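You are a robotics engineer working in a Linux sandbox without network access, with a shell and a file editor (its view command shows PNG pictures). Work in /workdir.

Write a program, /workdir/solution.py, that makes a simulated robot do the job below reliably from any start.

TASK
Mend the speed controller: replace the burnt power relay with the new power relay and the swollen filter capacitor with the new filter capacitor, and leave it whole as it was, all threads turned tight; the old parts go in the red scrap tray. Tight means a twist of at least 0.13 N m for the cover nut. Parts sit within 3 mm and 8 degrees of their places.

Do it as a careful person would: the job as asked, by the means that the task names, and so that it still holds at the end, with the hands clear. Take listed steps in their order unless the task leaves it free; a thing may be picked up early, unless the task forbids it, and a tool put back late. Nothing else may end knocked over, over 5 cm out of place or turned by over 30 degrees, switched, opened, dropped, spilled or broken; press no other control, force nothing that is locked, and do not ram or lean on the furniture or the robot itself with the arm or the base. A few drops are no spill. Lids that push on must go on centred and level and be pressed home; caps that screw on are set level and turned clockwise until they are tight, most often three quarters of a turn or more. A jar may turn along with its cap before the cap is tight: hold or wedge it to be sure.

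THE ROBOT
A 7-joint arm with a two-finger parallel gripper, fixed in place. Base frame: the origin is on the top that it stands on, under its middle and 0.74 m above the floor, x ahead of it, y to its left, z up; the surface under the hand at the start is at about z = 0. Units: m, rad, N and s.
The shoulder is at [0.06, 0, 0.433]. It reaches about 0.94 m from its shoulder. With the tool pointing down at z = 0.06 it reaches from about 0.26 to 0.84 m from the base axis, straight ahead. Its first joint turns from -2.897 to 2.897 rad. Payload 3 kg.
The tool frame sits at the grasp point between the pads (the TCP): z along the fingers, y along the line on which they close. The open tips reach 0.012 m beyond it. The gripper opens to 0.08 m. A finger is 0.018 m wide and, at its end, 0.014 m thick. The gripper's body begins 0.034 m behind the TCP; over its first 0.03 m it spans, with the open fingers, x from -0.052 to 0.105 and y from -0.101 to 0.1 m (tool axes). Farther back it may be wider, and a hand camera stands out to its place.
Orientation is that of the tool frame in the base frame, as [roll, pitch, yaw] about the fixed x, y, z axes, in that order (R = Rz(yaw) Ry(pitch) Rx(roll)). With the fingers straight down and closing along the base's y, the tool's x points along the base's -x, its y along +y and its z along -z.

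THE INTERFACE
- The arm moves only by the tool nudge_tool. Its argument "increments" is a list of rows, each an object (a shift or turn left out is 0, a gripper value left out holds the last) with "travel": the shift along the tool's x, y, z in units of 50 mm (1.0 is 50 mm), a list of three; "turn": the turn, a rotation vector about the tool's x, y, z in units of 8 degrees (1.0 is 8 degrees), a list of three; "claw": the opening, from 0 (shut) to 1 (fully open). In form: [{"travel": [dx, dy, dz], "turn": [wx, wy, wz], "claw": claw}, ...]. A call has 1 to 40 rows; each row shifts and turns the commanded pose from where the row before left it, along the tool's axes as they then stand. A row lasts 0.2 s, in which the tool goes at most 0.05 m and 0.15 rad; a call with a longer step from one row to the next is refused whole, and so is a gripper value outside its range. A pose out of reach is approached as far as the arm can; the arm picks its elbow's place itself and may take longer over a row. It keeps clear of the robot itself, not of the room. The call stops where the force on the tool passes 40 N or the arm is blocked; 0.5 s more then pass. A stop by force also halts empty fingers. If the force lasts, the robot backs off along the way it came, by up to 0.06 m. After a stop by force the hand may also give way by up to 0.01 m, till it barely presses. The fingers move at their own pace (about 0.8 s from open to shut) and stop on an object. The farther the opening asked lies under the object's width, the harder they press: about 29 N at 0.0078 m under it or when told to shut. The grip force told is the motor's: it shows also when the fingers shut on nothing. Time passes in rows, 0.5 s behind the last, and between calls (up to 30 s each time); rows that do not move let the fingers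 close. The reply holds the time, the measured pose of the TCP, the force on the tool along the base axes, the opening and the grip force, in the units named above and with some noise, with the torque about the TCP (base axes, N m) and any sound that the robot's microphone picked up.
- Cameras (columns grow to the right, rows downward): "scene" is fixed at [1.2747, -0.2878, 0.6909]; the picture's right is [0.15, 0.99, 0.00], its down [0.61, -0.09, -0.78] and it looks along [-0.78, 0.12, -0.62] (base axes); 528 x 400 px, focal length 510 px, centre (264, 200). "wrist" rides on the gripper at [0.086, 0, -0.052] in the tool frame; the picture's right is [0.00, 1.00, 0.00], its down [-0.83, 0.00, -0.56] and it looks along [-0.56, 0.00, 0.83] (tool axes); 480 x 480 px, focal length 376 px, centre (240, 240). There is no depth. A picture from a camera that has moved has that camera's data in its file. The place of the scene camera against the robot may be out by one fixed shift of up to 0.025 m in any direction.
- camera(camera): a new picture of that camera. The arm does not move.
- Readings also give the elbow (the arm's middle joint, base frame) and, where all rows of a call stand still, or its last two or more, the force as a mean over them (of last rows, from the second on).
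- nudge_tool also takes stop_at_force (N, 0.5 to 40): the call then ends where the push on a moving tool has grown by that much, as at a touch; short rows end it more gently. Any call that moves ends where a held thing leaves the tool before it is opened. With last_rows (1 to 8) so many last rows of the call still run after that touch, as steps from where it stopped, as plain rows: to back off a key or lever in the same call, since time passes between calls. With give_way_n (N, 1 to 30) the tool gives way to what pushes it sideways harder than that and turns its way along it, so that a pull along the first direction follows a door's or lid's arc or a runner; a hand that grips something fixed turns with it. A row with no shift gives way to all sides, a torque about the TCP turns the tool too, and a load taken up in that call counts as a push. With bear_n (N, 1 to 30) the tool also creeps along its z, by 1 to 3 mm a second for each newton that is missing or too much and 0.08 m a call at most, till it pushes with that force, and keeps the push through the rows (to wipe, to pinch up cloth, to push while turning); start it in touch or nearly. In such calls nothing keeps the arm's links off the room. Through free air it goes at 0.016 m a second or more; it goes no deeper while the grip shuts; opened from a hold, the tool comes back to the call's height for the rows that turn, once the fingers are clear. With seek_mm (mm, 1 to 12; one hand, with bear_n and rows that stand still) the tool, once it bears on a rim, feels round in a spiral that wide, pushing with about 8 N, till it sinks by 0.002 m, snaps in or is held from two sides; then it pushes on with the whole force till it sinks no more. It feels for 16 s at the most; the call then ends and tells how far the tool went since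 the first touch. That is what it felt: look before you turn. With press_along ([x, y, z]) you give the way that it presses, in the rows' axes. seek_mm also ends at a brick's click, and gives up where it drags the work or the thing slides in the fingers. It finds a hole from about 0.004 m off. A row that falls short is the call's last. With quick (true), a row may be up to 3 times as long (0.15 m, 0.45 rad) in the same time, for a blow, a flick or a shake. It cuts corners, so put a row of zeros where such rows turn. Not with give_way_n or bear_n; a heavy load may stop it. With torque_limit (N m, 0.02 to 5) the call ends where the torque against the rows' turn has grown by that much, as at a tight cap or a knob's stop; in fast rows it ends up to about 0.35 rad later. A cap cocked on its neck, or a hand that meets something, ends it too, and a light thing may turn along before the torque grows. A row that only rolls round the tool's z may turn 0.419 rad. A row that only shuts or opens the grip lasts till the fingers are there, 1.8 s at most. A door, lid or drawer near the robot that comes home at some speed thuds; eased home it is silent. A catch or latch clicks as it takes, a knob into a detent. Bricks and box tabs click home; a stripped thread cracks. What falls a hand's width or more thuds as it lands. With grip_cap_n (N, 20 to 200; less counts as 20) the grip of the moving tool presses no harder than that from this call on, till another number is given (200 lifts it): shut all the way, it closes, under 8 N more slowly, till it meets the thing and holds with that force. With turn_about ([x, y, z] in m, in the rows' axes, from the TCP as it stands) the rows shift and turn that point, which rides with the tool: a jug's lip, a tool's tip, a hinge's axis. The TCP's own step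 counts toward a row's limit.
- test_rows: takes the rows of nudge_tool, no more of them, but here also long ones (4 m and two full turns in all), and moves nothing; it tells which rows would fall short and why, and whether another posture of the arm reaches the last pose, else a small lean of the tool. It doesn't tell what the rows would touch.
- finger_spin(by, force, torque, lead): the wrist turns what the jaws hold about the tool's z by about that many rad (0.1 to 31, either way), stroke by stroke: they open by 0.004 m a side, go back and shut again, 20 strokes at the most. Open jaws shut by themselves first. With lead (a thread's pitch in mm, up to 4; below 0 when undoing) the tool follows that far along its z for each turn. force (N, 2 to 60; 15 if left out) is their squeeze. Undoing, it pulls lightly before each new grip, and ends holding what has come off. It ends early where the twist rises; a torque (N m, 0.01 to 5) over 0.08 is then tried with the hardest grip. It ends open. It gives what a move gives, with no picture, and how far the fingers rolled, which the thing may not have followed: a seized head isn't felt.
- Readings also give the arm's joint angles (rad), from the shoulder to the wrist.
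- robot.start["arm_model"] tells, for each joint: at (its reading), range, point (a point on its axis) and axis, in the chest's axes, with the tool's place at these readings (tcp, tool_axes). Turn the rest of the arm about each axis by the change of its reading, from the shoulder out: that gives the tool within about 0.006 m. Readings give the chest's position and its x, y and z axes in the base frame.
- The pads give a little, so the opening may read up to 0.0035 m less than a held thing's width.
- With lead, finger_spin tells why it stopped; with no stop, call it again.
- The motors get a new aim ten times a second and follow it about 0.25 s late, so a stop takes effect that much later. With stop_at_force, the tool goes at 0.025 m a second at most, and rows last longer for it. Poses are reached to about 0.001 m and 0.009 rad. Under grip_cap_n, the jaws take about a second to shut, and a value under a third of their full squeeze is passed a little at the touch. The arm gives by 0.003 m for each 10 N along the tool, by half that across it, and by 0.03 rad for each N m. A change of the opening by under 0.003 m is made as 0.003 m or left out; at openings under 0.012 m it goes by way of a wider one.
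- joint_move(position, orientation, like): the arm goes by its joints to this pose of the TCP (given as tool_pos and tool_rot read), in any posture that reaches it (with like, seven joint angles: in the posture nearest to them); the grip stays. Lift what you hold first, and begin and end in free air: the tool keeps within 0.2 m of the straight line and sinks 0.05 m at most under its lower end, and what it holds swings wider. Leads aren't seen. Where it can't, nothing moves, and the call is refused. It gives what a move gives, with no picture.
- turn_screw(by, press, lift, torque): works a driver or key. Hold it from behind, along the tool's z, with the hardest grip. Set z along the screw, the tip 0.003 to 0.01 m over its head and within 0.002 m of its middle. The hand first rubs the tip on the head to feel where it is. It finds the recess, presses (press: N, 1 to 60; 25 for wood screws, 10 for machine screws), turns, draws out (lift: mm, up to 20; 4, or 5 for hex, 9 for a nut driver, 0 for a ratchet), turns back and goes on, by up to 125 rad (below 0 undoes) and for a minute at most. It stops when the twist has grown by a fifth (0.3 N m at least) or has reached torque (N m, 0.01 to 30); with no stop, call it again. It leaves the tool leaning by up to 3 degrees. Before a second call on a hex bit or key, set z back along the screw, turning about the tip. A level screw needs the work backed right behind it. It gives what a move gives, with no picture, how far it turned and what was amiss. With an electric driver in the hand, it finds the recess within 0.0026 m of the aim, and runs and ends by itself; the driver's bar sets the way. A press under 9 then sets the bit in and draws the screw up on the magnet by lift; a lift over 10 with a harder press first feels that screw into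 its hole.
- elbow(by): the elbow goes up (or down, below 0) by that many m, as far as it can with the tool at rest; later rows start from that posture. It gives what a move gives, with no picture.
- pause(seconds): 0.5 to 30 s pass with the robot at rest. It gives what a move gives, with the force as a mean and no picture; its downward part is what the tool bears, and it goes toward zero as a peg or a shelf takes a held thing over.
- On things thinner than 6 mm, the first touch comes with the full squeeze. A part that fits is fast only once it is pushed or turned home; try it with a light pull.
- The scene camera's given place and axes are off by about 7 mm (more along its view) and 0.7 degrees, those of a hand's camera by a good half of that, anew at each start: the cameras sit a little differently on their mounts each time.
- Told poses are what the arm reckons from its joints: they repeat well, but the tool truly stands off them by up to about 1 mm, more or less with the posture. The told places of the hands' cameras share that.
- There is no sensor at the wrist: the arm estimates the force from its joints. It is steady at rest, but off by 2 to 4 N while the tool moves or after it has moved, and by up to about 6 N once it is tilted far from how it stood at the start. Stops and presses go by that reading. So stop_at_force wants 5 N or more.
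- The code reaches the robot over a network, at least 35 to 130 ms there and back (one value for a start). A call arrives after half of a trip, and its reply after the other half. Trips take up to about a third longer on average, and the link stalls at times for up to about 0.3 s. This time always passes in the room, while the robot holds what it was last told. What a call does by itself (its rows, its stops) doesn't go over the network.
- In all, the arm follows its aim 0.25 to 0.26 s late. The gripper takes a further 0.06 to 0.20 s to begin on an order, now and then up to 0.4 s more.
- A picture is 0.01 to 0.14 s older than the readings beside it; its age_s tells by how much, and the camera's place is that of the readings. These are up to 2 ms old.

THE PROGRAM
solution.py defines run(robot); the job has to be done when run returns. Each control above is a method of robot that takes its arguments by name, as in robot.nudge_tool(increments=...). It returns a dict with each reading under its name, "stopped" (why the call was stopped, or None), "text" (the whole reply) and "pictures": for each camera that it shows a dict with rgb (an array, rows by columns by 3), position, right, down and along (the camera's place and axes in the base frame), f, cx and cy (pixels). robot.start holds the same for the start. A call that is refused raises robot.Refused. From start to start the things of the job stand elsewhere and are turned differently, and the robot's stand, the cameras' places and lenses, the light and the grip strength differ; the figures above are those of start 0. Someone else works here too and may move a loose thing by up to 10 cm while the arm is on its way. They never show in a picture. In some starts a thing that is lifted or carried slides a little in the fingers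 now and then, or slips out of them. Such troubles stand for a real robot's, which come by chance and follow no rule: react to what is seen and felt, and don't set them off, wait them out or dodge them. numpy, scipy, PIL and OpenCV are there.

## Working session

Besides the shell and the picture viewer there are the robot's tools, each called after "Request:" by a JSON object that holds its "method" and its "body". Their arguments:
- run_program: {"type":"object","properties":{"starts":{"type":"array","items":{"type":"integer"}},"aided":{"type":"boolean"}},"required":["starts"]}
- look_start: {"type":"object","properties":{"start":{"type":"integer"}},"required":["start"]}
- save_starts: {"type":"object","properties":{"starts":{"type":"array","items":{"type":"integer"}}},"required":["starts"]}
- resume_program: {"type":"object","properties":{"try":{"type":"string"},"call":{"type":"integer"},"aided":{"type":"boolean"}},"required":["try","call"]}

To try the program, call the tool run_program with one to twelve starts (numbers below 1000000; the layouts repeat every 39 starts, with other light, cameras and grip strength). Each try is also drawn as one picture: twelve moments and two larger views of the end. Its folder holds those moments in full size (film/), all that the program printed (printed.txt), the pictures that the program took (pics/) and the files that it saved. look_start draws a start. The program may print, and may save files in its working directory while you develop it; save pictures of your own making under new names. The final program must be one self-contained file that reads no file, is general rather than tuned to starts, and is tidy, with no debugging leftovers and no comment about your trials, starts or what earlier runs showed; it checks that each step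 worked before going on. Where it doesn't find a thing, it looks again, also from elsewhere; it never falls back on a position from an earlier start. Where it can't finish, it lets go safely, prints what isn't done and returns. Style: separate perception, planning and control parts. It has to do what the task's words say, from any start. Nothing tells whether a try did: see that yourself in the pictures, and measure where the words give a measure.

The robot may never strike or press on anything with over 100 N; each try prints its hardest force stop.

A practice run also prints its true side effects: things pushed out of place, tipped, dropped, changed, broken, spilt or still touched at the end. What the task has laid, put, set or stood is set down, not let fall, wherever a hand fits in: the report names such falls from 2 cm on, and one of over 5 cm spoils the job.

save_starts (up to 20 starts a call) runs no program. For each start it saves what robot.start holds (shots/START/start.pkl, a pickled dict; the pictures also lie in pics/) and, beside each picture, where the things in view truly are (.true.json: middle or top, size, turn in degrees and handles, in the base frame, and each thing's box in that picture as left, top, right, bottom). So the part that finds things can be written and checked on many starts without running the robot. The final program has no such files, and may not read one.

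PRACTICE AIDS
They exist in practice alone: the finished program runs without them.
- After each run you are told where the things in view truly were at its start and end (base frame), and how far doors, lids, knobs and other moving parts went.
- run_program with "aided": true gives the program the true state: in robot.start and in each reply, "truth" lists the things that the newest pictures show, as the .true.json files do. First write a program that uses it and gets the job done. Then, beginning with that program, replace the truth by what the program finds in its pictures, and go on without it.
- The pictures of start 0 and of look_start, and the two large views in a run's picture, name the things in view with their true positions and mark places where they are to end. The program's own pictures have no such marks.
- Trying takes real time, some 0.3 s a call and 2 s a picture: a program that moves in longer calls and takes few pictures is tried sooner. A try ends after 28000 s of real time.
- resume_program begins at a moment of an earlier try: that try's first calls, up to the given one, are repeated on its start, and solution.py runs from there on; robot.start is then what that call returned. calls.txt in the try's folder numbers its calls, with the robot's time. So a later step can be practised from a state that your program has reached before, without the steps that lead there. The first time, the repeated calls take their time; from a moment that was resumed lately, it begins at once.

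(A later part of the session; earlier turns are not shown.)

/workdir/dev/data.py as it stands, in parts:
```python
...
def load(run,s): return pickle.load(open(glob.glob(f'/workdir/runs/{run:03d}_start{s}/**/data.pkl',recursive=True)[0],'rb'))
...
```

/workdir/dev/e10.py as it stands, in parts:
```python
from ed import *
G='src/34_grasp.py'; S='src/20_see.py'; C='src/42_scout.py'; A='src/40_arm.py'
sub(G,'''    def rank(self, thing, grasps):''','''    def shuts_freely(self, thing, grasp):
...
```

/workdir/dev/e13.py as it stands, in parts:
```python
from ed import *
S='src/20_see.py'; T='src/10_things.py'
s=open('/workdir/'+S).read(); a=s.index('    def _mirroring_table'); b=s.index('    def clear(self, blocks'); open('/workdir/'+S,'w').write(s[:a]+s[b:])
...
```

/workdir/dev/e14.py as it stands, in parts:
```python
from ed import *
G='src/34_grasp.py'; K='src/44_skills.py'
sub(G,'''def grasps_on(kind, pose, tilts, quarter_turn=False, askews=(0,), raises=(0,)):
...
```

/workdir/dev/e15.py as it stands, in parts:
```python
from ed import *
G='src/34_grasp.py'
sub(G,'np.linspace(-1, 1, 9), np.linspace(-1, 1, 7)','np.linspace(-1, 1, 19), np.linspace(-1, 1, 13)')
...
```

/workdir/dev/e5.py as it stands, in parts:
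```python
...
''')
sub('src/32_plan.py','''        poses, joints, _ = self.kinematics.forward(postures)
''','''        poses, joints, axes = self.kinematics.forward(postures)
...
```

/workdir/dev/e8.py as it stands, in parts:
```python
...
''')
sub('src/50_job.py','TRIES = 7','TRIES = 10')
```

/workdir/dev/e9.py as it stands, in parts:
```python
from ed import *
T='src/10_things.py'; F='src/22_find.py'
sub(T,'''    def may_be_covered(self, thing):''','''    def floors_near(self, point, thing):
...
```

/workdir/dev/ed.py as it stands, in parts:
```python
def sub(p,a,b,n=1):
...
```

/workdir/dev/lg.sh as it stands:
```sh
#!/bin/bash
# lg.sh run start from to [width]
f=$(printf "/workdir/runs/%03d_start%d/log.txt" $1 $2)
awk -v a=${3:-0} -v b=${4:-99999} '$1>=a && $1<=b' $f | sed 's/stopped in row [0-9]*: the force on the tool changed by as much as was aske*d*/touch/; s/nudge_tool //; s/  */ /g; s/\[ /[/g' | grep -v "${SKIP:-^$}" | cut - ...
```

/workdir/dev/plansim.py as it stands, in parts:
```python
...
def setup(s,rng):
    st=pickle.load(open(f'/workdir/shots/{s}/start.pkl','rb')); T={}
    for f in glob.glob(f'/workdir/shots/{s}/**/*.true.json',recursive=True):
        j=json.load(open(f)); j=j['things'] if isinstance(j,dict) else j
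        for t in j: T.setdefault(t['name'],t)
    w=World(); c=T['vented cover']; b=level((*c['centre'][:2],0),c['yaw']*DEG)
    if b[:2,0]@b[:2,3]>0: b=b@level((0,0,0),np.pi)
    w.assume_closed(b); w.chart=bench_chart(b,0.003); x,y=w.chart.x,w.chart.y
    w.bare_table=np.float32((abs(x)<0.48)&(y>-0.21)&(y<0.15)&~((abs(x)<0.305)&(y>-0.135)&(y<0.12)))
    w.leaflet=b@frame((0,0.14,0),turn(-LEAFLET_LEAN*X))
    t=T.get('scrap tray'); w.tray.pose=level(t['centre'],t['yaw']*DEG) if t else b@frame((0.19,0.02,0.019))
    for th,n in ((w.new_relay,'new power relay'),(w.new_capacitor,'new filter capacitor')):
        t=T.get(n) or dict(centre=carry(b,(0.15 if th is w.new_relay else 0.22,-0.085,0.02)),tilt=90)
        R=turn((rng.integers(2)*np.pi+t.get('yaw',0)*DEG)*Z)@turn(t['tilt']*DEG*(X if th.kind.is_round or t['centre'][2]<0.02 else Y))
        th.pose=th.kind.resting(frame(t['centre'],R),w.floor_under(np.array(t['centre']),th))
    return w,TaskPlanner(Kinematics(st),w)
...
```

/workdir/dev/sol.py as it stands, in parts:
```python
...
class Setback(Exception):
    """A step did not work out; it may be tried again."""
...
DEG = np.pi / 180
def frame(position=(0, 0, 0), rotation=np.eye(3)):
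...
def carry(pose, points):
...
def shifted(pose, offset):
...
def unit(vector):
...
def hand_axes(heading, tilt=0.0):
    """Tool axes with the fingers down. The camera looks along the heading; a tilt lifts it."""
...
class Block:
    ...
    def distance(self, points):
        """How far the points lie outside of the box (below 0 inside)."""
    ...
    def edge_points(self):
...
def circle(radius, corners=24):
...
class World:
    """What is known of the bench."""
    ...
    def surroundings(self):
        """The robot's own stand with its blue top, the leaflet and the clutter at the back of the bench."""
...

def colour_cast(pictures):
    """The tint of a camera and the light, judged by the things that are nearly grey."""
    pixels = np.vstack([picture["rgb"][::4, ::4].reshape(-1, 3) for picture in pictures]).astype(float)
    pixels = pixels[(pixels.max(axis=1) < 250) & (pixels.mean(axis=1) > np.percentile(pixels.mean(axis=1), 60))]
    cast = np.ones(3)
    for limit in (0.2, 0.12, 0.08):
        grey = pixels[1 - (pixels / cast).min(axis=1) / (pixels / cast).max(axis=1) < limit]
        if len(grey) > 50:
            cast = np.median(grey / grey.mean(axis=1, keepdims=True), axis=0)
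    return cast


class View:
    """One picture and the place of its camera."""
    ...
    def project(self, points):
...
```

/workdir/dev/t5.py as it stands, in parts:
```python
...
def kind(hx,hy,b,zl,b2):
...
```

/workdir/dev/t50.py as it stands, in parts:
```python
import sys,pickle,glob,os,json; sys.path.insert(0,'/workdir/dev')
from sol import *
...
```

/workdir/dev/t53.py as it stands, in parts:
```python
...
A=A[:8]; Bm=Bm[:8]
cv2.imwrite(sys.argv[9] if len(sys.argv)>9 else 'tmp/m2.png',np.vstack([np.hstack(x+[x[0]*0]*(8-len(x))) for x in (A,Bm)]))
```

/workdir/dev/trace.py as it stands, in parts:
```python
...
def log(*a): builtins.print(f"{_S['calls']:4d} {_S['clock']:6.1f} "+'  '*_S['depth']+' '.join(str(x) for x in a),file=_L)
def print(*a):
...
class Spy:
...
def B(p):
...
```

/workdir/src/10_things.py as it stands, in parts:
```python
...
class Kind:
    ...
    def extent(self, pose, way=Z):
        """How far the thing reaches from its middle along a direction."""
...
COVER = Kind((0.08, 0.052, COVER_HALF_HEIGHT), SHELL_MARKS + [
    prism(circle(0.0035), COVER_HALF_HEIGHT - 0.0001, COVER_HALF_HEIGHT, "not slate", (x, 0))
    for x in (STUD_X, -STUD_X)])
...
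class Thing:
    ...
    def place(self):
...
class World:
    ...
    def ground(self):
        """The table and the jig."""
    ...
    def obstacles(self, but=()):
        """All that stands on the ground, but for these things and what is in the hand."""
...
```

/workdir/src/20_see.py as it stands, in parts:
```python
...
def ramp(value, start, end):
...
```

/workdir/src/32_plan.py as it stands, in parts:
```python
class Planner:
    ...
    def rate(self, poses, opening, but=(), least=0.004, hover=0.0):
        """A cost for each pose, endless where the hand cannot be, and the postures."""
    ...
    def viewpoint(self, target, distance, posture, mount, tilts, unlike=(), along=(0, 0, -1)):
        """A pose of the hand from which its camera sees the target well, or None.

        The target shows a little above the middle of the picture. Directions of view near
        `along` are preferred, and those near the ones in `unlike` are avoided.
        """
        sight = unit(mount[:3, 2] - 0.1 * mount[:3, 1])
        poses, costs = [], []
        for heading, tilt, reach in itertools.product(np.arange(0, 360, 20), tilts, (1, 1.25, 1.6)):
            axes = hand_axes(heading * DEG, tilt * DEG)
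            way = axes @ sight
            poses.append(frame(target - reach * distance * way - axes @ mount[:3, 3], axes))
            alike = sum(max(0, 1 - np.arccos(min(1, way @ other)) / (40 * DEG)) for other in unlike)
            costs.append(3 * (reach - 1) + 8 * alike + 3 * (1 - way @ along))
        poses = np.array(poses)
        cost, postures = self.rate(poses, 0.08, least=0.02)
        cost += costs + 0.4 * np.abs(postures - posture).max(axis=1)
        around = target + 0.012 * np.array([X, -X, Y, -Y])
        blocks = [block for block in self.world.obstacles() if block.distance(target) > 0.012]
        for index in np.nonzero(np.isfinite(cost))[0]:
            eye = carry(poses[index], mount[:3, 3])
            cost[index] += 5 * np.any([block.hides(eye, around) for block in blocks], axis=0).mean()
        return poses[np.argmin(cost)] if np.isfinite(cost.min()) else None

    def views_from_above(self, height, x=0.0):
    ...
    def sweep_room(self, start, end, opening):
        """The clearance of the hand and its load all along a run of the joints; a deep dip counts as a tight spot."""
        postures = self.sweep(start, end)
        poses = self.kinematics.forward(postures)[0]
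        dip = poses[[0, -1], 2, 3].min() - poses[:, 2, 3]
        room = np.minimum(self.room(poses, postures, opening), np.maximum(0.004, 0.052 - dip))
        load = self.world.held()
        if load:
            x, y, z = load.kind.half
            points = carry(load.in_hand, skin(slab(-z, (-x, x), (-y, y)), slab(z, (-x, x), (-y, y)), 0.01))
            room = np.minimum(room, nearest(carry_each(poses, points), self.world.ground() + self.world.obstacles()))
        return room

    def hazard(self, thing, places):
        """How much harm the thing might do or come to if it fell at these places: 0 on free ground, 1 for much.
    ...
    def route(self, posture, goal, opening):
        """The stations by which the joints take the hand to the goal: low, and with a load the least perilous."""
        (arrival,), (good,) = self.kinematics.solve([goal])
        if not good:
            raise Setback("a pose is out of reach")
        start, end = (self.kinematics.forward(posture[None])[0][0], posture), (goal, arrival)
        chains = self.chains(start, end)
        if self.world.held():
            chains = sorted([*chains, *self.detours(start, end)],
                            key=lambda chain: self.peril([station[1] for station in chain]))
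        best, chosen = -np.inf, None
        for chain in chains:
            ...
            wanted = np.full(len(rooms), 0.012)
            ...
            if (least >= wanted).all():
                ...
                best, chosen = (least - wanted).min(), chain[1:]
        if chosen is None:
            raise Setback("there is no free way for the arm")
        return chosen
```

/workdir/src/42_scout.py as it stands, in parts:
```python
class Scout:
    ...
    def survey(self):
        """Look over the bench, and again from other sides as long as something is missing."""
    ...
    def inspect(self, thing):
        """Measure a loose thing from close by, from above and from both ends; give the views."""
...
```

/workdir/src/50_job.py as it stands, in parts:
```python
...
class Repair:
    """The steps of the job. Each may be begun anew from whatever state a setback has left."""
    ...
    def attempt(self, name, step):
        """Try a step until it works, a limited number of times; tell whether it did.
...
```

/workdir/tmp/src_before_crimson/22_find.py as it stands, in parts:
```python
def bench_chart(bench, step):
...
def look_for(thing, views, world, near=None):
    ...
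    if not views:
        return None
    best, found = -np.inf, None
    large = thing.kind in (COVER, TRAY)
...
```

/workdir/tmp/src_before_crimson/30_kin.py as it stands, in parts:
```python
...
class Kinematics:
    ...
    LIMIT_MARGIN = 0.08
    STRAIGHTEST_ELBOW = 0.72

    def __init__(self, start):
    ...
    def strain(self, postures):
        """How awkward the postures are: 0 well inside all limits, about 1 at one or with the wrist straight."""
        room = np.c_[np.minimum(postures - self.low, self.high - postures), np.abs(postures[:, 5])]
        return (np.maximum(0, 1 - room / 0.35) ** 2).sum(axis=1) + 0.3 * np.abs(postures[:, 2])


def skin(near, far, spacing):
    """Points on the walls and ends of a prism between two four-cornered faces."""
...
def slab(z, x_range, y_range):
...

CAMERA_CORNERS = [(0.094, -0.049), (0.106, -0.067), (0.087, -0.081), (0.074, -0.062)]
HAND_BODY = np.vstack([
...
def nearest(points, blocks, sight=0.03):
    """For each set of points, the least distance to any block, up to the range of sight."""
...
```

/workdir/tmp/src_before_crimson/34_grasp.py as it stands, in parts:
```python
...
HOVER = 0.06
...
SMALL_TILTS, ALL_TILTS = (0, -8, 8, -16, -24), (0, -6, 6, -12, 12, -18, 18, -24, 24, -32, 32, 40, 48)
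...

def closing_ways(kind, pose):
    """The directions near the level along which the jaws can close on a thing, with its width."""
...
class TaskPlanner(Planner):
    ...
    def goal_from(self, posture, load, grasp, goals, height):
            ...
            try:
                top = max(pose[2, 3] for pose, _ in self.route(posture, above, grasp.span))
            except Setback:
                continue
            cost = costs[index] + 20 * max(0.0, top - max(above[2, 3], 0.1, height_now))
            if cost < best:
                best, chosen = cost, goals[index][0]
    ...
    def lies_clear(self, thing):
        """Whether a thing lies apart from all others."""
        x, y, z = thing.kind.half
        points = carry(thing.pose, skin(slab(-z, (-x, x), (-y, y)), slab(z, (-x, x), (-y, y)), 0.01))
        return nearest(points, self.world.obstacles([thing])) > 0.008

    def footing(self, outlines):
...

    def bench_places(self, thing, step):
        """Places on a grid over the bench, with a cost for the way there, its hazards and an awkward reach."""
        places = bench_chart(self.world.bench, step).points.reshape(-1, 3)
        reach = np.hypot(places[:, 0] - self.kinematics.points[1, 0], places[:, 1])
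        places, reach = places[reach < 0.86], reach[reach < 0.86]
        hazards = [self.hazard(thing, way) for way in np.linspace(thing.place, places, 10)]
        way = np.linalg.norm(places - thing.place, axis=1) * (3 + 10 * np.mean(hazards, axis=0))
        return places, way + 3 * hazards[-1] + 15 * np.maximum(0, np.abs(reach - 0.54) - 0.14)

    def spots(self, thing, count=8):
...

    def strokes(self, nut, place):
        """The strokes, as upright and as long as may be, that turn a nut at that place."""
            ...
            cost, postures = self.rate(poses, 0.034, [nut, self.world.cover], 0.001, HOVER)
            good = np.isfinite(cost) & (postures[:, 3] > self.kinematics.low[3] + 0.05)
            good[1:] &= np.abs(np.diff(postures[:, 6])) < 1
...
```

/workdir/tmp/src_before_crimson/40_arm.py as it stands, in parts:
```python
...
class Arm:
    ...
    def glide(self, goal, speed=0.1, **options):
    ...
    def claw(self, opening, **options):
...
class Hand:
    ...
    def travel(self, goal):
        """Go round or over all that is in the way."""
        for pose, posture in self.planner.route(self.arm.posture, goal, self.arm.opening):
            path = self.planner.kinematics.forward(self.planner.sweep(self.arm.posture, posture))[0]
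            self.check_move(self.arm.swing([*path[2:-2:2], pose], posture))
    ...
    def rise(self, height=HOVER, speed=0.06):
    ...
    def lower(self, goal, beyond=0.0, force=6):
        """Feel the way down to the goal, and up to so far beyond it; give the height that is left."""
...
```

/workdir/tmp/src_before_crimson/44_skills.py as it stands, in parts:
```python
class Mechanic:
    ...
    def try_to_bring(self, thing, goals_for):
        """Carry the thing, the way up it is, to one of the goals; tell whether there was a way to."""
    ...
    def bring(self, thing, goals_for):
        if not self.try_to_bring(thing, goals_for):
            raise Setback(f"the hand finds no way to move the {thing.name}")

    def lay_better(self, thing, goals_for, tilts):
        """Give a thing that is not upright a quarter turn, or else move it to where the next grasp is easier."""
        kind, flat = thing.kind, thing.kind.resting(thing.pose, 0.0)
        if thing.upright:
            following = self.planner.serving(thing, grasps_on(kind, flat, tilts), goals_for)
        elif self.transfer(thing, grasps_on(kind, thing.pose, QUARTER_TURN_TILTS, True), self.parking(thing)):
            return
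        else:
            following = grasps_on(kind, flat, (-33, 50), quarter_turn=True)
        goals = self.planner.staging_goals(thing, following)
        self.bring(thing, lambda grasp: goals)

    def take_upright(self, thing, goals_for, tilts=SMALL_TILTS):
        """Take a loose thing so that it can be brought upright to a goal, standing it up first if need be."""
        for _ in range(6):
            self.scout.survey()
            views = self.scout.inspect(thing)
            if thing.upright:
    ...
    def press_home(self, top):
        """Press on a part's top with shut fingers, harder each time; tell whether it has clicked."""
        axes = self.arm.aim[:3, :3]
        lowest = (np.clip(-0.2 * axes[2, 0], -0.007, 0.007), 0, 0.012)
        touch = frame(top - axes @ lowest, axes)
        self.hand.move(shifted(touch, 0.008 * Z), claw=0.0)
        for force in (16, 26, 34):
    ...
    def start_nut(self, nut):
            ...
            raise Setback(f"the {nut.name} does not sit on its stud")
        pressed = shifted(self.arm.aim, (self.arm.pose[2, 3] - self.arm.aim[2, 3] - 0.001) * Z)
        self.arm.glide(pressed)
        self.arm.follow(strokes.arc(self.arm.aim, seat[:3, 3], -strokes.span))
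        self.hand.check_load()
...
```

View /workdir/runs/042_start128/film.png

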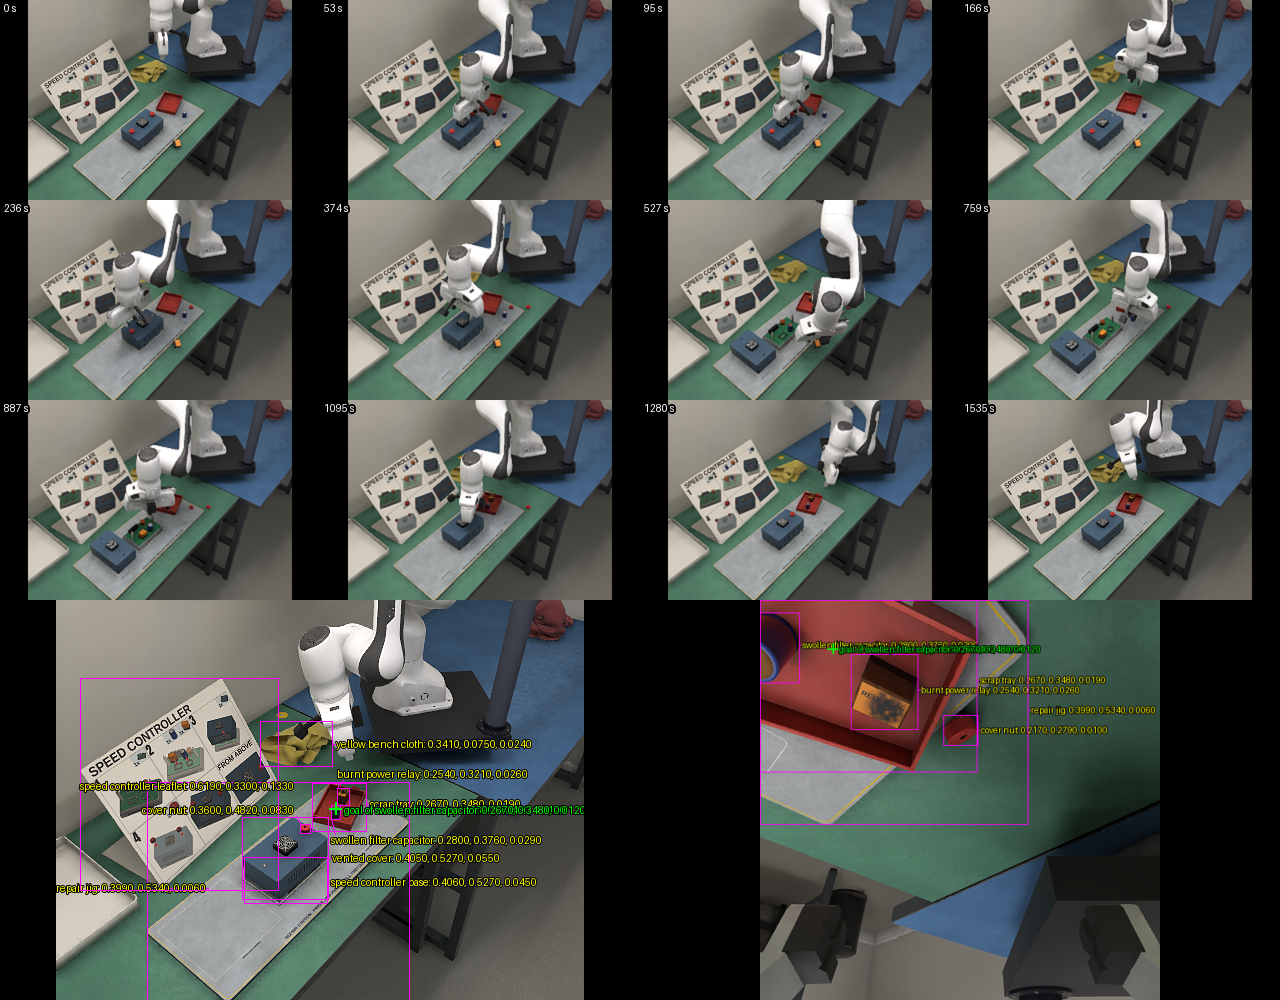

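```bash
cd /workdir && ls shots | head -50 | tr '\n' ' '; cat > tmp/t.py <<'EOF'
import sys; sys.path.insert(0,'/workdir/dev')
from t50 import *
ims=[]
for s in (0,3,11,14,20,29):
    st=pickle.load(open(f'shots/{s}/start.pkl','rb')); v=View(st['pictures']['scene'],np.ones(3)); im=cv2.resize(np.uint8(v.rgb)[...,::-1],None,fx=3,fy=3,interpolation=cv2.INTER_CUBIC)
    for b,c in zip(World().surroundings()[:3],((0,0,255),(0,255,0),(255,255,0))):
        for p in v.project(b.edge_points()): cv2.circle(im,tuple(np.int32((p+0.5)*3).tolist()),2,c,-1)
    c=np.int32((v.project(np.array([0,0.06,0.05]))+0.5)*3); im=cv2.copyMakeBorder(im,400,400,400,400,0); ims.append(im[c[1]+220:c[1]+620,c[0]+150:c[0]+650])
cv2.imwrite('tmp/m2.png',np.vstack([np.hstack(ims[:3]),np.hstack(ims[3:])]))
EOF
OMP_NUM_THREADS=1 python3 tmp/t.py
```

```text
0 1 10 11 12 13 14 15 16 17 18 19 2 20 21 22 23 24 25 26 27 28 29 3 30 31 32 33 34 35 36 37 38 39 4 5 6 7 8 9 
```

View /workdir/tmp/m2.png

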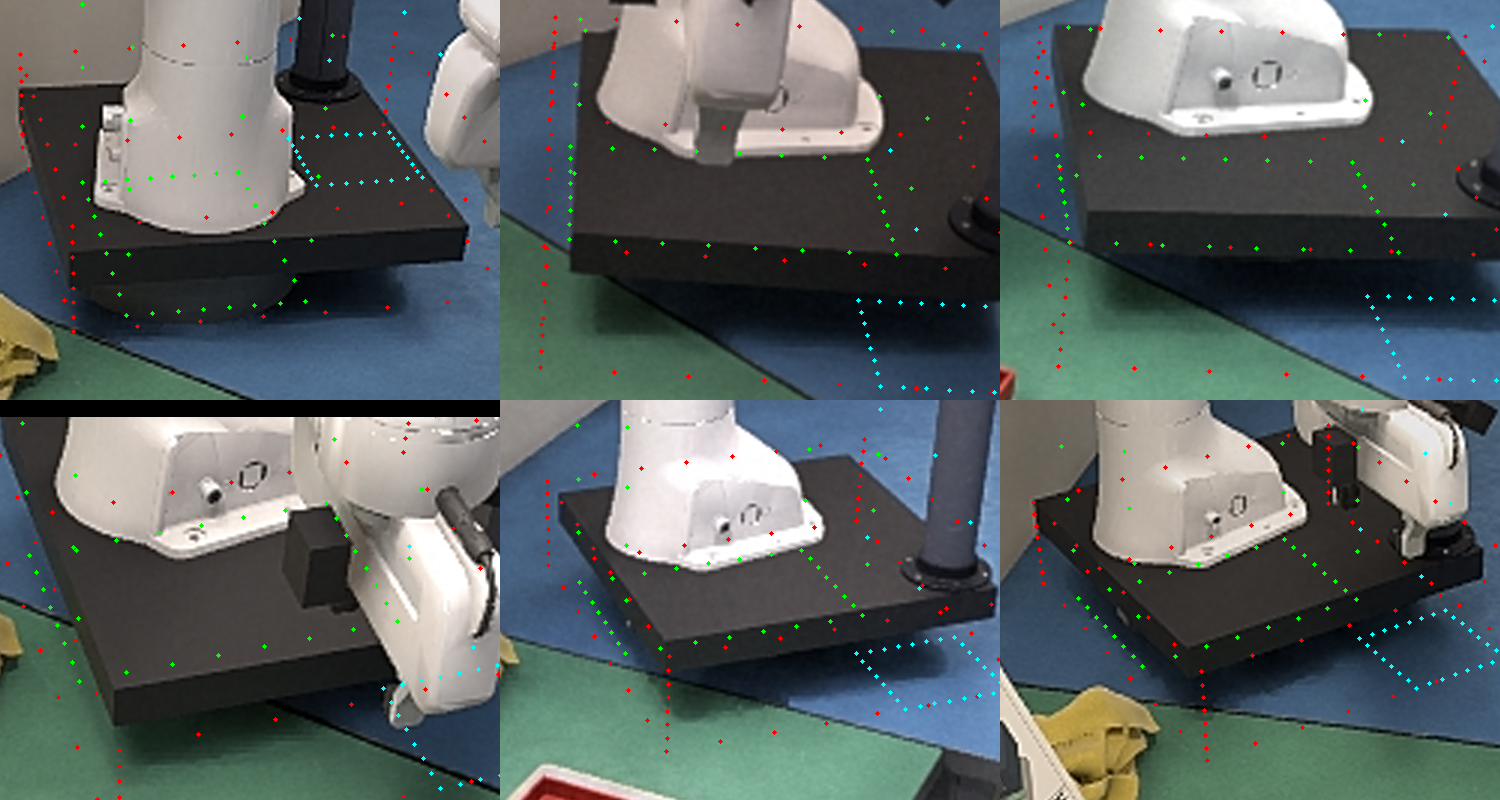

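```bash
cd /workdir && cat > tmp/e.py <<'EOF'
import sys; sys.path.insert(0,'/workdir/dev')
from ed import *
T='src/10_things.py'; S='src/20_see.py'; F='src/22_find.py'; K='src/30_kin.py'; P='src/32_plan.py'; G='src/34_grasp.py'
A='src/40_arm.py'; C='src/42_scout.py'; M='src/44_skills.py'; J='src/50_job.py'
# elbow
sub(K,'''    STRAIGHTEST_ELBOW = 0.72
''','''    STRAIGHTEST_ELBOW, STRETCHED_ELBOW = 0.5, 0.72
''')
sub(K,'''        room = np.c_[np.minimum(postures - self.low, self.high - postures), np.abs(postures[:, 5])]
        return (np.maximum(0, 1 - room / 0.35) ** 2).sum(axis=1) + 0.3 * np.abs(postures[:, 2])
''','''        bend = postures[:, 3] - self.STRETCHED_ELBOW
        room = np.c_[np.minimum(postures - self.low, self.high - postures), np.abs(postures[:, 5]), bend]
        return (np.maximum(0, 1 - room / 0.35) ** 2).sum(axis=1) + 0.3 * np.abs(postures[:, 2]) - 50 * bend.clip(max=0)
''')
sub(G,'''self.kinematics.low[3] + 0.05)''','''self.kinematics.STRETCHED_ELBOW + 0.05)''')
sub(K,'''CAMERA_CORNERS = ''','''def hull(kind):
    """Points on the box round a thing, in its own axes."""
    x, y, z = kind.half
    return skin(slab(-z, (-x, x), (-y, y)), slab(z, (-x, x), (-y, y)), 0.01)


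CAMERA_CORNERS = ''')
sub(P,'''            x, y, z = load.kind.half
            points = carry(load.in_hand, skin(slab(-z, (-x, x), (-y, y)), slab(z, (-x, x), (-y, y)), 0.01))
''','''            points = carry(load.in_hand, hull(load.kind))
''')
sub(G,'''        x, y, z = thing.kind.half
        points = carry(thing.pose, skin(slab(-z, (-x, x), (-y, y)), slab(z, (-x, x), (-y, y)), 0.01))
        return nearest(points, self.world.obstacles([thing])) > 0.008
''','''        return nearest(carry(thing.pose, hull(thing.kind)), self.world.obstacles([thing])) > 0.008
''')
# routes give None
sub(P,'''        return poses[np.argmin(cost)] if np.isfinite(cost.min()) else None
''','''        return next((poses[index] for index in np.argsort(cost)[:8]
                     if np.isfinite(cost[index]) and self.route(posture, poses[index], 0.08)), None)
''')
sub(P,'''        """The stations by which the joints take the hand to the goal: low, and with a load the least perilous."""''',
'''        """The stations by which the joints take the hand to the goal, or None if there is no free way.

        The way is a low one, and with a load the least perilous.
        """''')
sub(P,'''            raise Setback("a pose is out of reach")
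''','''            return None
''')
sub(P,'''        if chosen is None:
            raise Setback("there is no free way for the arm")
''','')
sub(G,'''            try:
                top = max(pose[2, 3] for pose, _ in self.route(posture, above, grasp.span))
            except Setback:
                continue
''','''            top = max((pose[2, 3] for pose, _ in self.route(posture, above, grasp.span) or ()), default=np.inf)
''')
sub(A,'''        for pose, posture in self.planner.route(self.arm.posture, goal, self.arm.opening):
''','''        stations = self.planner.route(self.arm.posture, goal, self.arm.opening)
        if stations is None:
            raise Setback("there is no free way for the arm")
        for pose, posture in stations:
''')
# sliding
sub(G,'''def closing_ways(kind, pose):''','''def tips_on(point, axes):
    """The tool pose with the lowest edge of the shut finger tips at that point."""
    return frame(point - axes @ (np.clip(-0.2 * axes[2, 0], -0.007, 0.007), 0, 0.012), axes)


def closing_ways(kind, pose):''')
sub(M,'''        axes = self.arm.aim[:3, :3]
        lowest = (np.clip(-0.2 * axes[2, 0], -0.007, 0.007), 0, 0.012)
        touch = frame(top - axes @ lowest, axes)
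''','''        touch = tips_on(top, self.arm.aim[:3, :3])
''')
sub(G,'''    def bench_places(self, thing, step):
        """Places on a grid over the bench, with a cost for the way there, its hazards and an awkward reach."""
        places = bench_chart(self.world.bench, step).points.reshape(-1, 3)
        reach = np.hypot(places[:, 0] - self.kinematics.points[1, 0], places[:, 1])
        places, reach = places[reach < 0.86], reach[reach < 0.86]
''','''    def remoteness(self, places):
        """How far the places lie outside of the ring in which the arm works with ease."""
        reach = np.hypot(places[:, 0] - self.kinematics.points[1, 0], places[:, 1])
        return np.maximum(0, np.abs(reach - 0.54) - 0.14)

    def bench_places(self, thing, step):
        """Places on a grid over the bench, with a cost for the way there, its hazards and an awkward reach."""
        places = bench_chart(self.world.bench, step).points.reshape(-1, 3)
        places = places[self.remoteness(places) < 0.18]
''')
sub(G,'''15 * np.maximum(0, np.abs(reach - 0.54) - 0.14)
''','''15 * self.remoteness(places)
''')
sub(G,'''    def strokes(self, nut, place):''','''    def ways_clear(self, thing):
        """Short level ways by which a thing can slide to where it lies more freely, best first."""
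        world, points = self.world, carry(thing.pose, hull(thing.kind))
        underside = thing.place[2] - thing.kind.extent(thing.pose)
        blocks = [block for block in world.ground() + world.obstacles([thing]) if block.top > underside + 0.003]
        ways = np.c_[circle(0.025, 16), np.zeros(16)]
        ends = thing.place + ways
        cost = self.hazard(thing, ends) + 15 * self.remoteness(ends)
        for block in blocks:
            cost += ramp(block.distance(ends), min(0.12, 0.035 + block.top - underside), 0) ** 2
        rooms = np.min([nearest(points + share * ways[:, None], blocks) for share in (0.3, 0.6, 1)], axis=0)
        return [ways[index] for index in np.argsort(cost) if rooms[index] > min(0.002, nearest(points, blocks)) - 0.001]

    def sliding(self, thing):
        """For a thing that offers no grasp: a pose of the shut hand on its top, and a way to slide it."""
        top = thing.place + thing.kind.extent(thing.pose) * Z
        choices = list(itertools.product((-0.004, 0, 0.005, 0.009), np.arange(0, 360, 15), ALL_TILTS + (56, 62)))
        for way in self.ways_clear(thing)[:6]:
            poses = [tips_on(top + lead * unit(way), hand_axes(heading * DEG, tilt * DEG))
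                     for lead, heading, tilt in choices]
            cost = self.rate(poses, 0.0, [thing], 0.003, HOVER)[0] + np.abs(np.add(choices, (0.004, 0, 0))) @ (300, 0, 0.04)
            cost += self.rate([shifted(pose, way) for pose in poses], 0.0, [thing], 0.003, HOVER)[0]
            if np.isfinite(cost.min()):
                return poses[np.argmin(cost)], way
        raise Setback(f"the hand finds no way to move the {thing.name}")

    def strokes(self, nut, place):''')
sub(M,'''        if not self.try_to_bring(thing, goals_for):
            raise Setback(f"the hand finds no way to move the {thing.name}")
''','''        if not self.try_to_bring(thing, goals_for):
            if not thing.fitted and thing.kind is not COVER:
                self.slide(thing)
            raise Setback(f"the hand finds no grasp for the {thing.name}")

    def slide(self, thing):
        """Press lightly on a thing with shut fingers and slide it towards where it can be gripped."""
        touch, way = self.planner.sliding(thing)
        self.arm.claw(0.0)
        self.hand.travel(shifted(touch, HOVER * Z))
        if self.hand.lower(touch, beyond=0.006) < 0.004:
            self.press_lightly(0.002)
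            self.arm.glide(shifted(self.arm.aim, way), 0.015, stop_at_force=15)
            thing.pose = shifted(thing.pose, way)
        self.hand.rise()

    def press_lightly(self, depth):
        """From a touch, aim so much below where the hand is."""
        self.arm.glide(shifted(self.arm.aim, (self.arm.pose[2, 3] - self.arm.aim[2, 3] - depth) * Z))
''')
sub(M,'''        pressed = shifted(self.arm.aim, (self.arm.pose[2, 3] - self.arm.aim[2, 3] - 0.001) * Z)
        self.arm.glide(pressed)
''','''        self.press_lightly(0.001)
''')
EOF
python3 tmp/e.py; cat dev/trace.py > tmp/exp_c.py; cat >> tmp/exp_c.py <<'EOF'

def run(robot):
    spy=Spy(robot); _S['start']=spy.start; rep=_S['rep']=Repair(spy); w=rep.world; m=rep.mechanic; arm=rep.hand.arm; pl=rep.hand.planner
    import __main__
    try:
        rep.attempt("find the controller",rep.scout.find_bench)
        for part,tilts in ((w.new_relay,(0,)),(w.new_relay,(48,)),(w.new_capacitor,(0,)),(w.new_capacitor,(48,))):
            try:
                rep.scout.survey(); rep.scout.inspect(part); p0=part.pose
                sl=pl.sliding
                def forced(th):
                    way=pl.ways_clear(th)[0]; top=th.place+th.kind.extent(th.pose)*Z
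                    poses=[tips_on(top,hand_axes(h*DEG,t*DEG)) for h in range(0,360,15) for t in tilts]
                    c=pl.rate(poses,0.0,[th],0.003,HOVER)[0]+pl.rate([shifted(p,way) for p in poses],0.0,[th],0.003,HOVER)[0]
                    if not np.isfinite(c.min()): raise Setback('none')
                    log('way',way*1000,'along hand',poses[np.argmin(c)][:3,:3].T@way*1000); return poses[np.argmin(c)],way
                pl.sliding=forced; m.slide(part); log('F',_S['last']['wrist_force'])
                rep.scout.survey(); rep.scout.inspect(part)
                log('SLID',part.name,tilts,B(p0),'->',B(part.pose),(part.pose-p0)[:3,3]*1000)
            except Setback as e: log('SLID fail',e)
    except Exception: log(traceback.format_exc()); builtins.print('CRASH',traceback.format_exc()[-300:])
    pickle.dump(_S['snaps'],open('snaps.pkl','wb'))
EOF
dev/mk.sh tmp/exp_c.py; awk 'length>120{print FILENAME": "FNR}' src/*
```

```text
src/34_grasp.py: 335
```

Request:
{"method": "run_program", "body": {"starts": [132,133,134,135], "aided": true}}

```text
start 132: the program ran to its end; ended at 237 s after 176 calls; force stops 1, the hardest at 40 N; side effects: none; picture: runs/043_start132/film.png
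truly, at the start (base frame, m): vented cover middle [0.66, 0.035, 0.055], turned 180.0 degrees; cover nut middle [0.724, 0.035, 0.083], turned -180.0 degrees; cover nut middle [0.596, 0.035, 0.083], turned -180.0 degrees; new power relay middle [0.792, 0.069, 0.018], turned 81.0 degrees; new filter capacitor middle [0.477, 0.137, 0.019], turned -99.0 degrees; red scrap tray top [0.47, 0.0, 0.012], turned 0.0 degrees; scrap tray middle [0.47, 0.0, 0.019], turned 180.0 degrees; speed controller base middle [0.66, 0.035, 0.045], turned 180.0 degrees; repair jig middle [0.66, 0.045, 0.006], turned 180.0 degrees
truly, at the end (base frame, m): vented cover middle [0.66, 0.035, 0.055], turned 180.0 degrees; cover nut middle [0.724, 0.035, 0.083], turned -180.0 degrees; cover nut middle [0.596, 0.035, 0.083], turned -180.0 degrees; new power relay middle [0.797, 0.08, 0.018], turned 81.0 degrees; new filter capacitor middle [0.479, 0.15, 0.019], turned 76.0 degrees; red scrap tray top [0.47, 0.0, 0.012], turned 0.0 degrees; scrap tray middle [0.47, 0.0, 0.019], turned 180.0 degrees; speed controller base middle [0.66, 0.035, 0.045], turned 180.0 degrees; repair jig middle [0.66, 0.045, 0.006], turned 180.0 degrees; speed controller leaflet middle [0.659, -0.24, 0.133], turned 180.0 degrees

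start 133: the program ran to its end; ended at 271 s after 203 calls; force stops 0; side effects: none; picture: runs/043_start133/film.png
truly, at the start (base frame, m): vented cover middle [0.371, 0.562, 0.055], turned -135.0 degrees; cover nut middle [0.416, 0.607, 0.083], turned -135.0 degrees; cover nut middle [0.326, 0.517, 0.083], turned -135.0 degrees; new power relay middle [0.243, 0.498, 0.018], turned -177.0 degrees; new filter capacitor middle [0.159, 0.497, 0.019], turned -47.0 degrees; red scrap tray top [0.262, 0.403, 0.012], turned 45.0 degrees; scrap tray middle [0.262, 0.403, 0.019], turned -135.0 degrees; speed controller base middle [0.371, 0.562, 0.045], turned -135.0 degrees; repair jig middle [0.364, 0.569, 0.006], turned -135.0 degrees; speed controller leaflet middle [0.52, 0.378, 0.133], turned -137.0 degrees
truly, at the end (base frame, m): vented cover middle [0.371, 0.562, 0.055], turned -135.0 degrees; cover nut middle [0.416, 0.607, 0.083], turned -135.0 degrees; cover nut middle [0.326, 0.517, 0.083], turned -135.0 degrees; new power relay middle [0.234, 0.5, 0.018], turned -176.0 degrees; new filter capacitor middle [0.163, 0.51, 0.019], turned 71.0 degrees; red scrap tray top [0.262, 0.403, 0.012], turned 45.0 degrees; scrap tray middle [0.262, 0.403, 0.019], turned -135.0 degrees; speed controller base middle [0.371, 0.562, 0.045], turned -135.0 degrees; repair jig middle [0.364, 0.569, 0.006], turned -135.0 degrees; speed controller leaflet middle [0.52, 0.378, 0.133], turned -137.0 degrees

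start 134: the program ran to its end; ended at 292 s after 203 calls; force stops 1, the hardest at 40 N; side effects: none; picture: runs/043_start134/film.png
truly, at the start (base frame, m): vented cover middle [0.371, 0.491, 0.055], turned -135.0 degrees; cover nut middle [0.417, 0.537, 0.083], turned -135.0 degrees; cover nut middle [0.326, 0.446, 0.083], turned -135.0 degrees; new power relay middle [0.244, 0.521, 0.018], turned 16.0 degrees; new filter capacitor middle [0.138, 0.428, 0.019], turned -57.0 degrees; red scrap tray top [0.23, 0.353, 0.012], turned 117.0 degrees; scrap tray middle [0.23, 0.353, 0.019], turned -63.0 degrees; speed controller base middle [0.371, 0.491, 0.045], turned -135.0 degrees; repair jig middle [0.364, 0.498, 0.006], turned -135.0 degrees
truly, at the end (base frame, m): vented cover middle [0.371, 0.491, 0.055], turned -135.0 degrees; cover nut middle [0.417, 0.537, 0.083], turned -135.0 degrees; cover nut middle [0.326, 0.446, 0.083], turned -135.0 degrees; new power relay middle [0.245, 0.524, 0.018], turned 16.0 degrees; new filter capacitor middle [0.143, 0.428, 0.019], turned -24.0 degrees; red scrap tray top [0.23, 0.353, 0.012], turned 117.0 degrees; scrap tray middle [0.23, 0.353, 0.019], turned -63.0 degrees; speed controller base middle [0.371, 0.491, 0.045], turned -135.0 degrees; repair jig middle [0.364, 0.498, 0.006], turned -135.0 degrees; speed controller leaflet middle [0.548, 0.274, 0.133], turned -141.0 degrees

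start 135: the program ran to its end; ended at 280 s after 202 calls; force stops 0; side effects: none; picture: runs/043_start135/film.png
truly, at the start (base frame, m): vented cover middle [0.704, -0.371, 0.055], turned 135.0 degrees; cover nut middle [0.749, -0.416, 0.083], turned 135.0 degrees; cover nut middle [0.658, -0.326, 0.083], turned 135.0 degrees; new power relay middle [0.79, -0.248, 0.01], turned 59.0 degrees; new filter capacitor middle [0.618, -0.131, 0.019], turned -144.0 degrees; red scrap tray top [0.541, -0.234, 0.012], turned 130.0 degrees; yellow bench cloth middle [0.252, -0.306, 0.024], its own corners [[0.227, -0.371, 0.002], [0.161, -0.313, 0.021], [0.242, -0.212, 0.014], [0.285, -0.43, 0.001]], 17% lying open; speed controller leaflet middle [0.535, -0.57, 0.133], turned 135.0 degrees; scrap tray middle [0.541, -0.234, 0.019], turned -50.0 degrees
truly, at the end (base frame, m): vented cover middle [0.704, -0.371, 0.055], turned 135.0 degrees; cover nut middle [0.749, -0.416, 0.083], turned 135.0 degrees; cover nut middle [0.658, -0.326, 0.083], turned 135.0 degrees; new power relay middle [0.779, -0.238, 0.01], turned 56.0 degrees; new filter capacitor middle [0.621, -0.135, 0.019], turned -66.0 degrees; red scrap tray top [0.541, -0.234, 0.012], turned 130.0 degrees; scrap tray middle [0.541, -0.234, 0.019], turned -50.0 degrees; speed controller base middle [0.704, -0.371, 0.045], turned 135.0 degrees; repair jig middle [0.711, -0.364, 0.006], turned 135.0 degrees; speed controller leaflet middle [0.535, -0.57, 0.133], turned 135.0 degrees
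```

```bash
cd /workdir && for s in 132 133 134 135; do echo == $s; dev/lg.sh 43 $s 0 999 200 | grep -E 'SLID|way|lower|!|Trace'; done
```

```text
== 132
 44 54.7 way [9.6 23.1 0. ] along hand [-9.6 23.1 0. ]
 48 65.9 ! touch F [-0.1, -0.1, 0.5] z 0.04 o 0.0
 48 65.9 lower left -0.0 off[-0. -0.3] F[-0.1, -0.1, 0.5]
 70 92.5 SLID new relay (0,) [-132.3 -32.8 18. ] up90 yaw-99 -> [-138.1 -44.1 18. ] up90 yaw-98 [5.7 11.3 0. ]
 88 113.6 SLID fail none
 106 135.6 way [9.6 23.1 0. ] along hand [-19.8 15.2 0. ]
 110 146.9 ! touch F [0.4, -0.9, 1.1] z 0.0418 o 0.0
 110 146.9 lower left -0.2 off[-0. 0.1] F[0.4, -0.9, 1.1]
 112 149.1 ! stopped in row 5: the force on the tool passed its limit at 40 N (the F [0.0, -1.4, 0.2] z 0.0418 o 0.0
 132 173.8 SLID new capacitor (0,) [182.2 -100.9 19. ] up90 yaw89 -> [181.7 -105.4 19. ] up90 yaw89 [0.5 4.4 -0. ]
 150 197.8 way [17.7 17.7 0. ] along hand [-16.2 -6.5 -17.9]
 154 209.4 ! touch F [0.4, -2.1, 1.8] z 0.0441 o 0.0
 154 209.4 lower left 0.9 off[0.4 -0.6] F[0.4, -2.1, 1.8]
 176 237.1 SLID new capacitor (48,) [181.8 -105.3 19. ] up90 yaw89 -> [180. -116.7 19. ] up90 yaw76 [1.7 11.4 0. ]
== 133
 44 54.9 way [-25. 0. 0.] along hand [25. 0. 0.]
 48 68.6 ! touch F [-0.6, -0.2, 0.5] z 0.0405 o 0.0
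 48 68.6 lower left 0.5 off[-0.1 0.5] F[-0.6, -0.2, 0.5]
 70 95.6 SLID new relay (0,) [136.3 -44.9 18. ] up90 yaw-42 -> [141.1 -51.3 18. ] up90 yaw-42 [-7.9 1.1 0. ]
 88 116.9 way [-17.7 17.7 0. ] along hand [-16.7 0. -18.6]
 92 128.0 ! touch F [2.4, -0.6, 0.0] z 0.0432 o 0.0
 93 129.1 ! touch F [2.2, -0.6, 0.8] z 0.0432 o 0.0
 93 129.1 lower left 2.0 off[-0.3 0.1] F[2.2, -0.6, 0.8]
 95 132.0 ! touch F [1.0, -1.2, -0.9] z 0.0452 o 0.0
 115 156.4 SLID new relay (48,) [141.2 -51.3 18. ] up90 yaw-42 -> [140.9 -52.5 18. ] up90 yaw-41 [-0.6 1.1 -0. ]
 133 176.8 way [-9.6 23.1 0. ] along hand [-19.8 -15.2 0. ]
 137 187.8 ! touch F [0.2, -0.1, 1.5] z 0.042 o 0.0
 137 187.8 lower left 0.0 off[0.1 0.2] F[0.2, -0.1, 1.5]
 139 190.6 ! touch F [0.4, -1.0, 4.7] z 0.0419 o 0.0
 159 213.0 SLID new capacitor (0,) [197.9 -103.4 19. ] up90 yaw-164 -> [194.2 -106.8 19. ] up90 yaw-164 [0.2 5. -0. ]
 177 233.2 way [0. 25. 0.] along hand [-16.7 0. -18.6]
 181 244.8 ! touch F [0.9, -0.6, 1.6] z 0.0444 o 0.0
 181 244.8 lower left 1.2 off[-0.2 0.1] F[0.9, -0.6, 1.6]
 203 270.5 SLID new capacitor (48,) [194.2 -106.9 19. ] up90 yaw-164 -> [184.1 -110.5 19. ] up90 yaw-154 [4.6 9.7 -0. ]
== 134
 44 58.9 way [9.6 23.1 0. ] along hand [-3.3 24.8 0. ]
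 48 73.2 ! touch F [-1.0, -0.3, -0.2] z 0.0406 o 0.0
 48 73.2 lower left 0.6 off[-0.3 0.2] F[-1.0, -0.3, -0.2]
 50 75.1 ! stopped in row 3: the force on the tool passed its limit at 40 N (the F [-1.1, -1.0, 0.1] z 0.0406 o 0.0
 70 100.3 SLID new relay (0,) [69. -111.1 18. ] up90 yaw151 -> [68.3 -111.3 18. ] up90 yaw151 [0.4 0.6 0. ]
 88 123.8 way [9.6 23.1 0. ] along hand [-13.3 -15.2 -14.7]
 92 135.3 ! touch F [1.4, -1.1, 2.0] z 0.0432 o 0.0
 93 136.5 ! touch F [1.3, -2.1, 2.4] z 0.0432 o 0.0
 93 136.5 lower left 2.0 off[-0.1 0.3] F[1.3, -2.1, 2.4]
 115 163.1 SLID new relay (48,) [68. -111.3 18. ] up90 yaw151 -> [66.4 -111.6 18. ] up90 yaw150 [0.9 1.4 -0. ]
 133 186.6 way [17.7 17.7 0. ] along hand [6.5 24.1 0. ]
 137 196.0 ! touch F [-1.1, -0.5, 0.6] z 0.0421 o 0.0
 137 196.0 lower left 0.1 off[0.2 -0. ] F[-1.1, -0.5, 0.6]
 139 198.1 ! touch F [-1.5, -1.6, 3.6] z 0.042 o 0.0
 159 225.2 SLID new capacitor (0,) [209.4 -117.5 19. ] up90 yaw120 -> [208.3 -117.7 19. ] up90 yaw120 [0.6 0.9 0. ]
 177 249.2 way [17.7 17.7 0. ] along hand [-11.8 -17.7 -13.1]
 181 261.5 ! touch F [1.1, -1.5, 1.4] z 0.0446 o 0.0
 181 261.5 lower left 1.4 off[0.2 -0.6] F[1.1, -1.5, 1.4]
 183 264.8 ! touch F [1.4, 0.4, -0.1] z 0.0453 o 0.0
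 203 291.8 SLID new capacitor (48,) [208.3 -117.8 19. ] up90 yaw120 -> [206.5 -116.4 19. ] up90 yaw111 [2.2 0.3 0. ]
== 135
 44 53.6 way [-17.7 17.7 0. ] along hand [12.5 -21.7 0. ]
 48 66.7 ! touch F [0.5, 0.7, 1.4] z 0.032 o 0.0
 48 66.7 lower left -0.0 off[0.5 0.1] F[0.5, 0.7, 1.4]
 70 94.2 SLID new relay (0,) [25.5 -148. 10. ] up90 yaw-76 -> [39.7 -148. 10. ] up90 yaw-76 [-10.1 10. 0. ]
 88 115.7 way [-17.7 17.7 0. ] along hand [-14.5 12.5 -16.1]
 92 126.1 ! touch F [0.4, 1.5, 0.4] z 0.0347 o 0.0
 92 126.1 lower left 1.5 off[0.2 -0.4] F[0.4, 1.5, 0.4]
 114 156.8 SLID new relay (48,) [39.6 -148.4 10. ] up90 yaw-76 -> [40.9 -147.6 10. ] up90 yaw-79 [-1.5 0.3 -0. ]
 132 178.8 way [25. 0. 0.] along hand [24.1 -6.5 0. ]
 136 188.2 ! touch F [0.5, 0.5, -1.4] z 0.0417 o 0.0
 136 188.2 lower left -0.3 off[-0.2 -0.6] F[0.5, 0.5, -1.4]
 138 190.2 ! touch F [0.6, 1.1, 2.2] z 0.0418 o 0.0
 158 215.4 SLID new capacitor (0,) [229.4 -109.6 19. ] up90 yaw-14 -> [227.2 -109.7 19. ] up90 yaw-15 [1.6 -1.5 -0. ]
 176 238.2 way [25. 0. 0.] along hand [-14.5 -12.5 -16.1]
 180 250.3 ! touch F [1.0, -0.9, 0.6] z 0.0442 o 0.0
 180 250.3 lower left 1.0 off[0.5 -0.3] F[1.0, -0.9, 0.6]
 202 280.2 SLID new capacitor (48,) [227.2 -109.6 19. ] up90 yaw-15 -> [224.6 -108.9 19. ] up90 yaw-21 [1.3 -2.4 0. ]
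```

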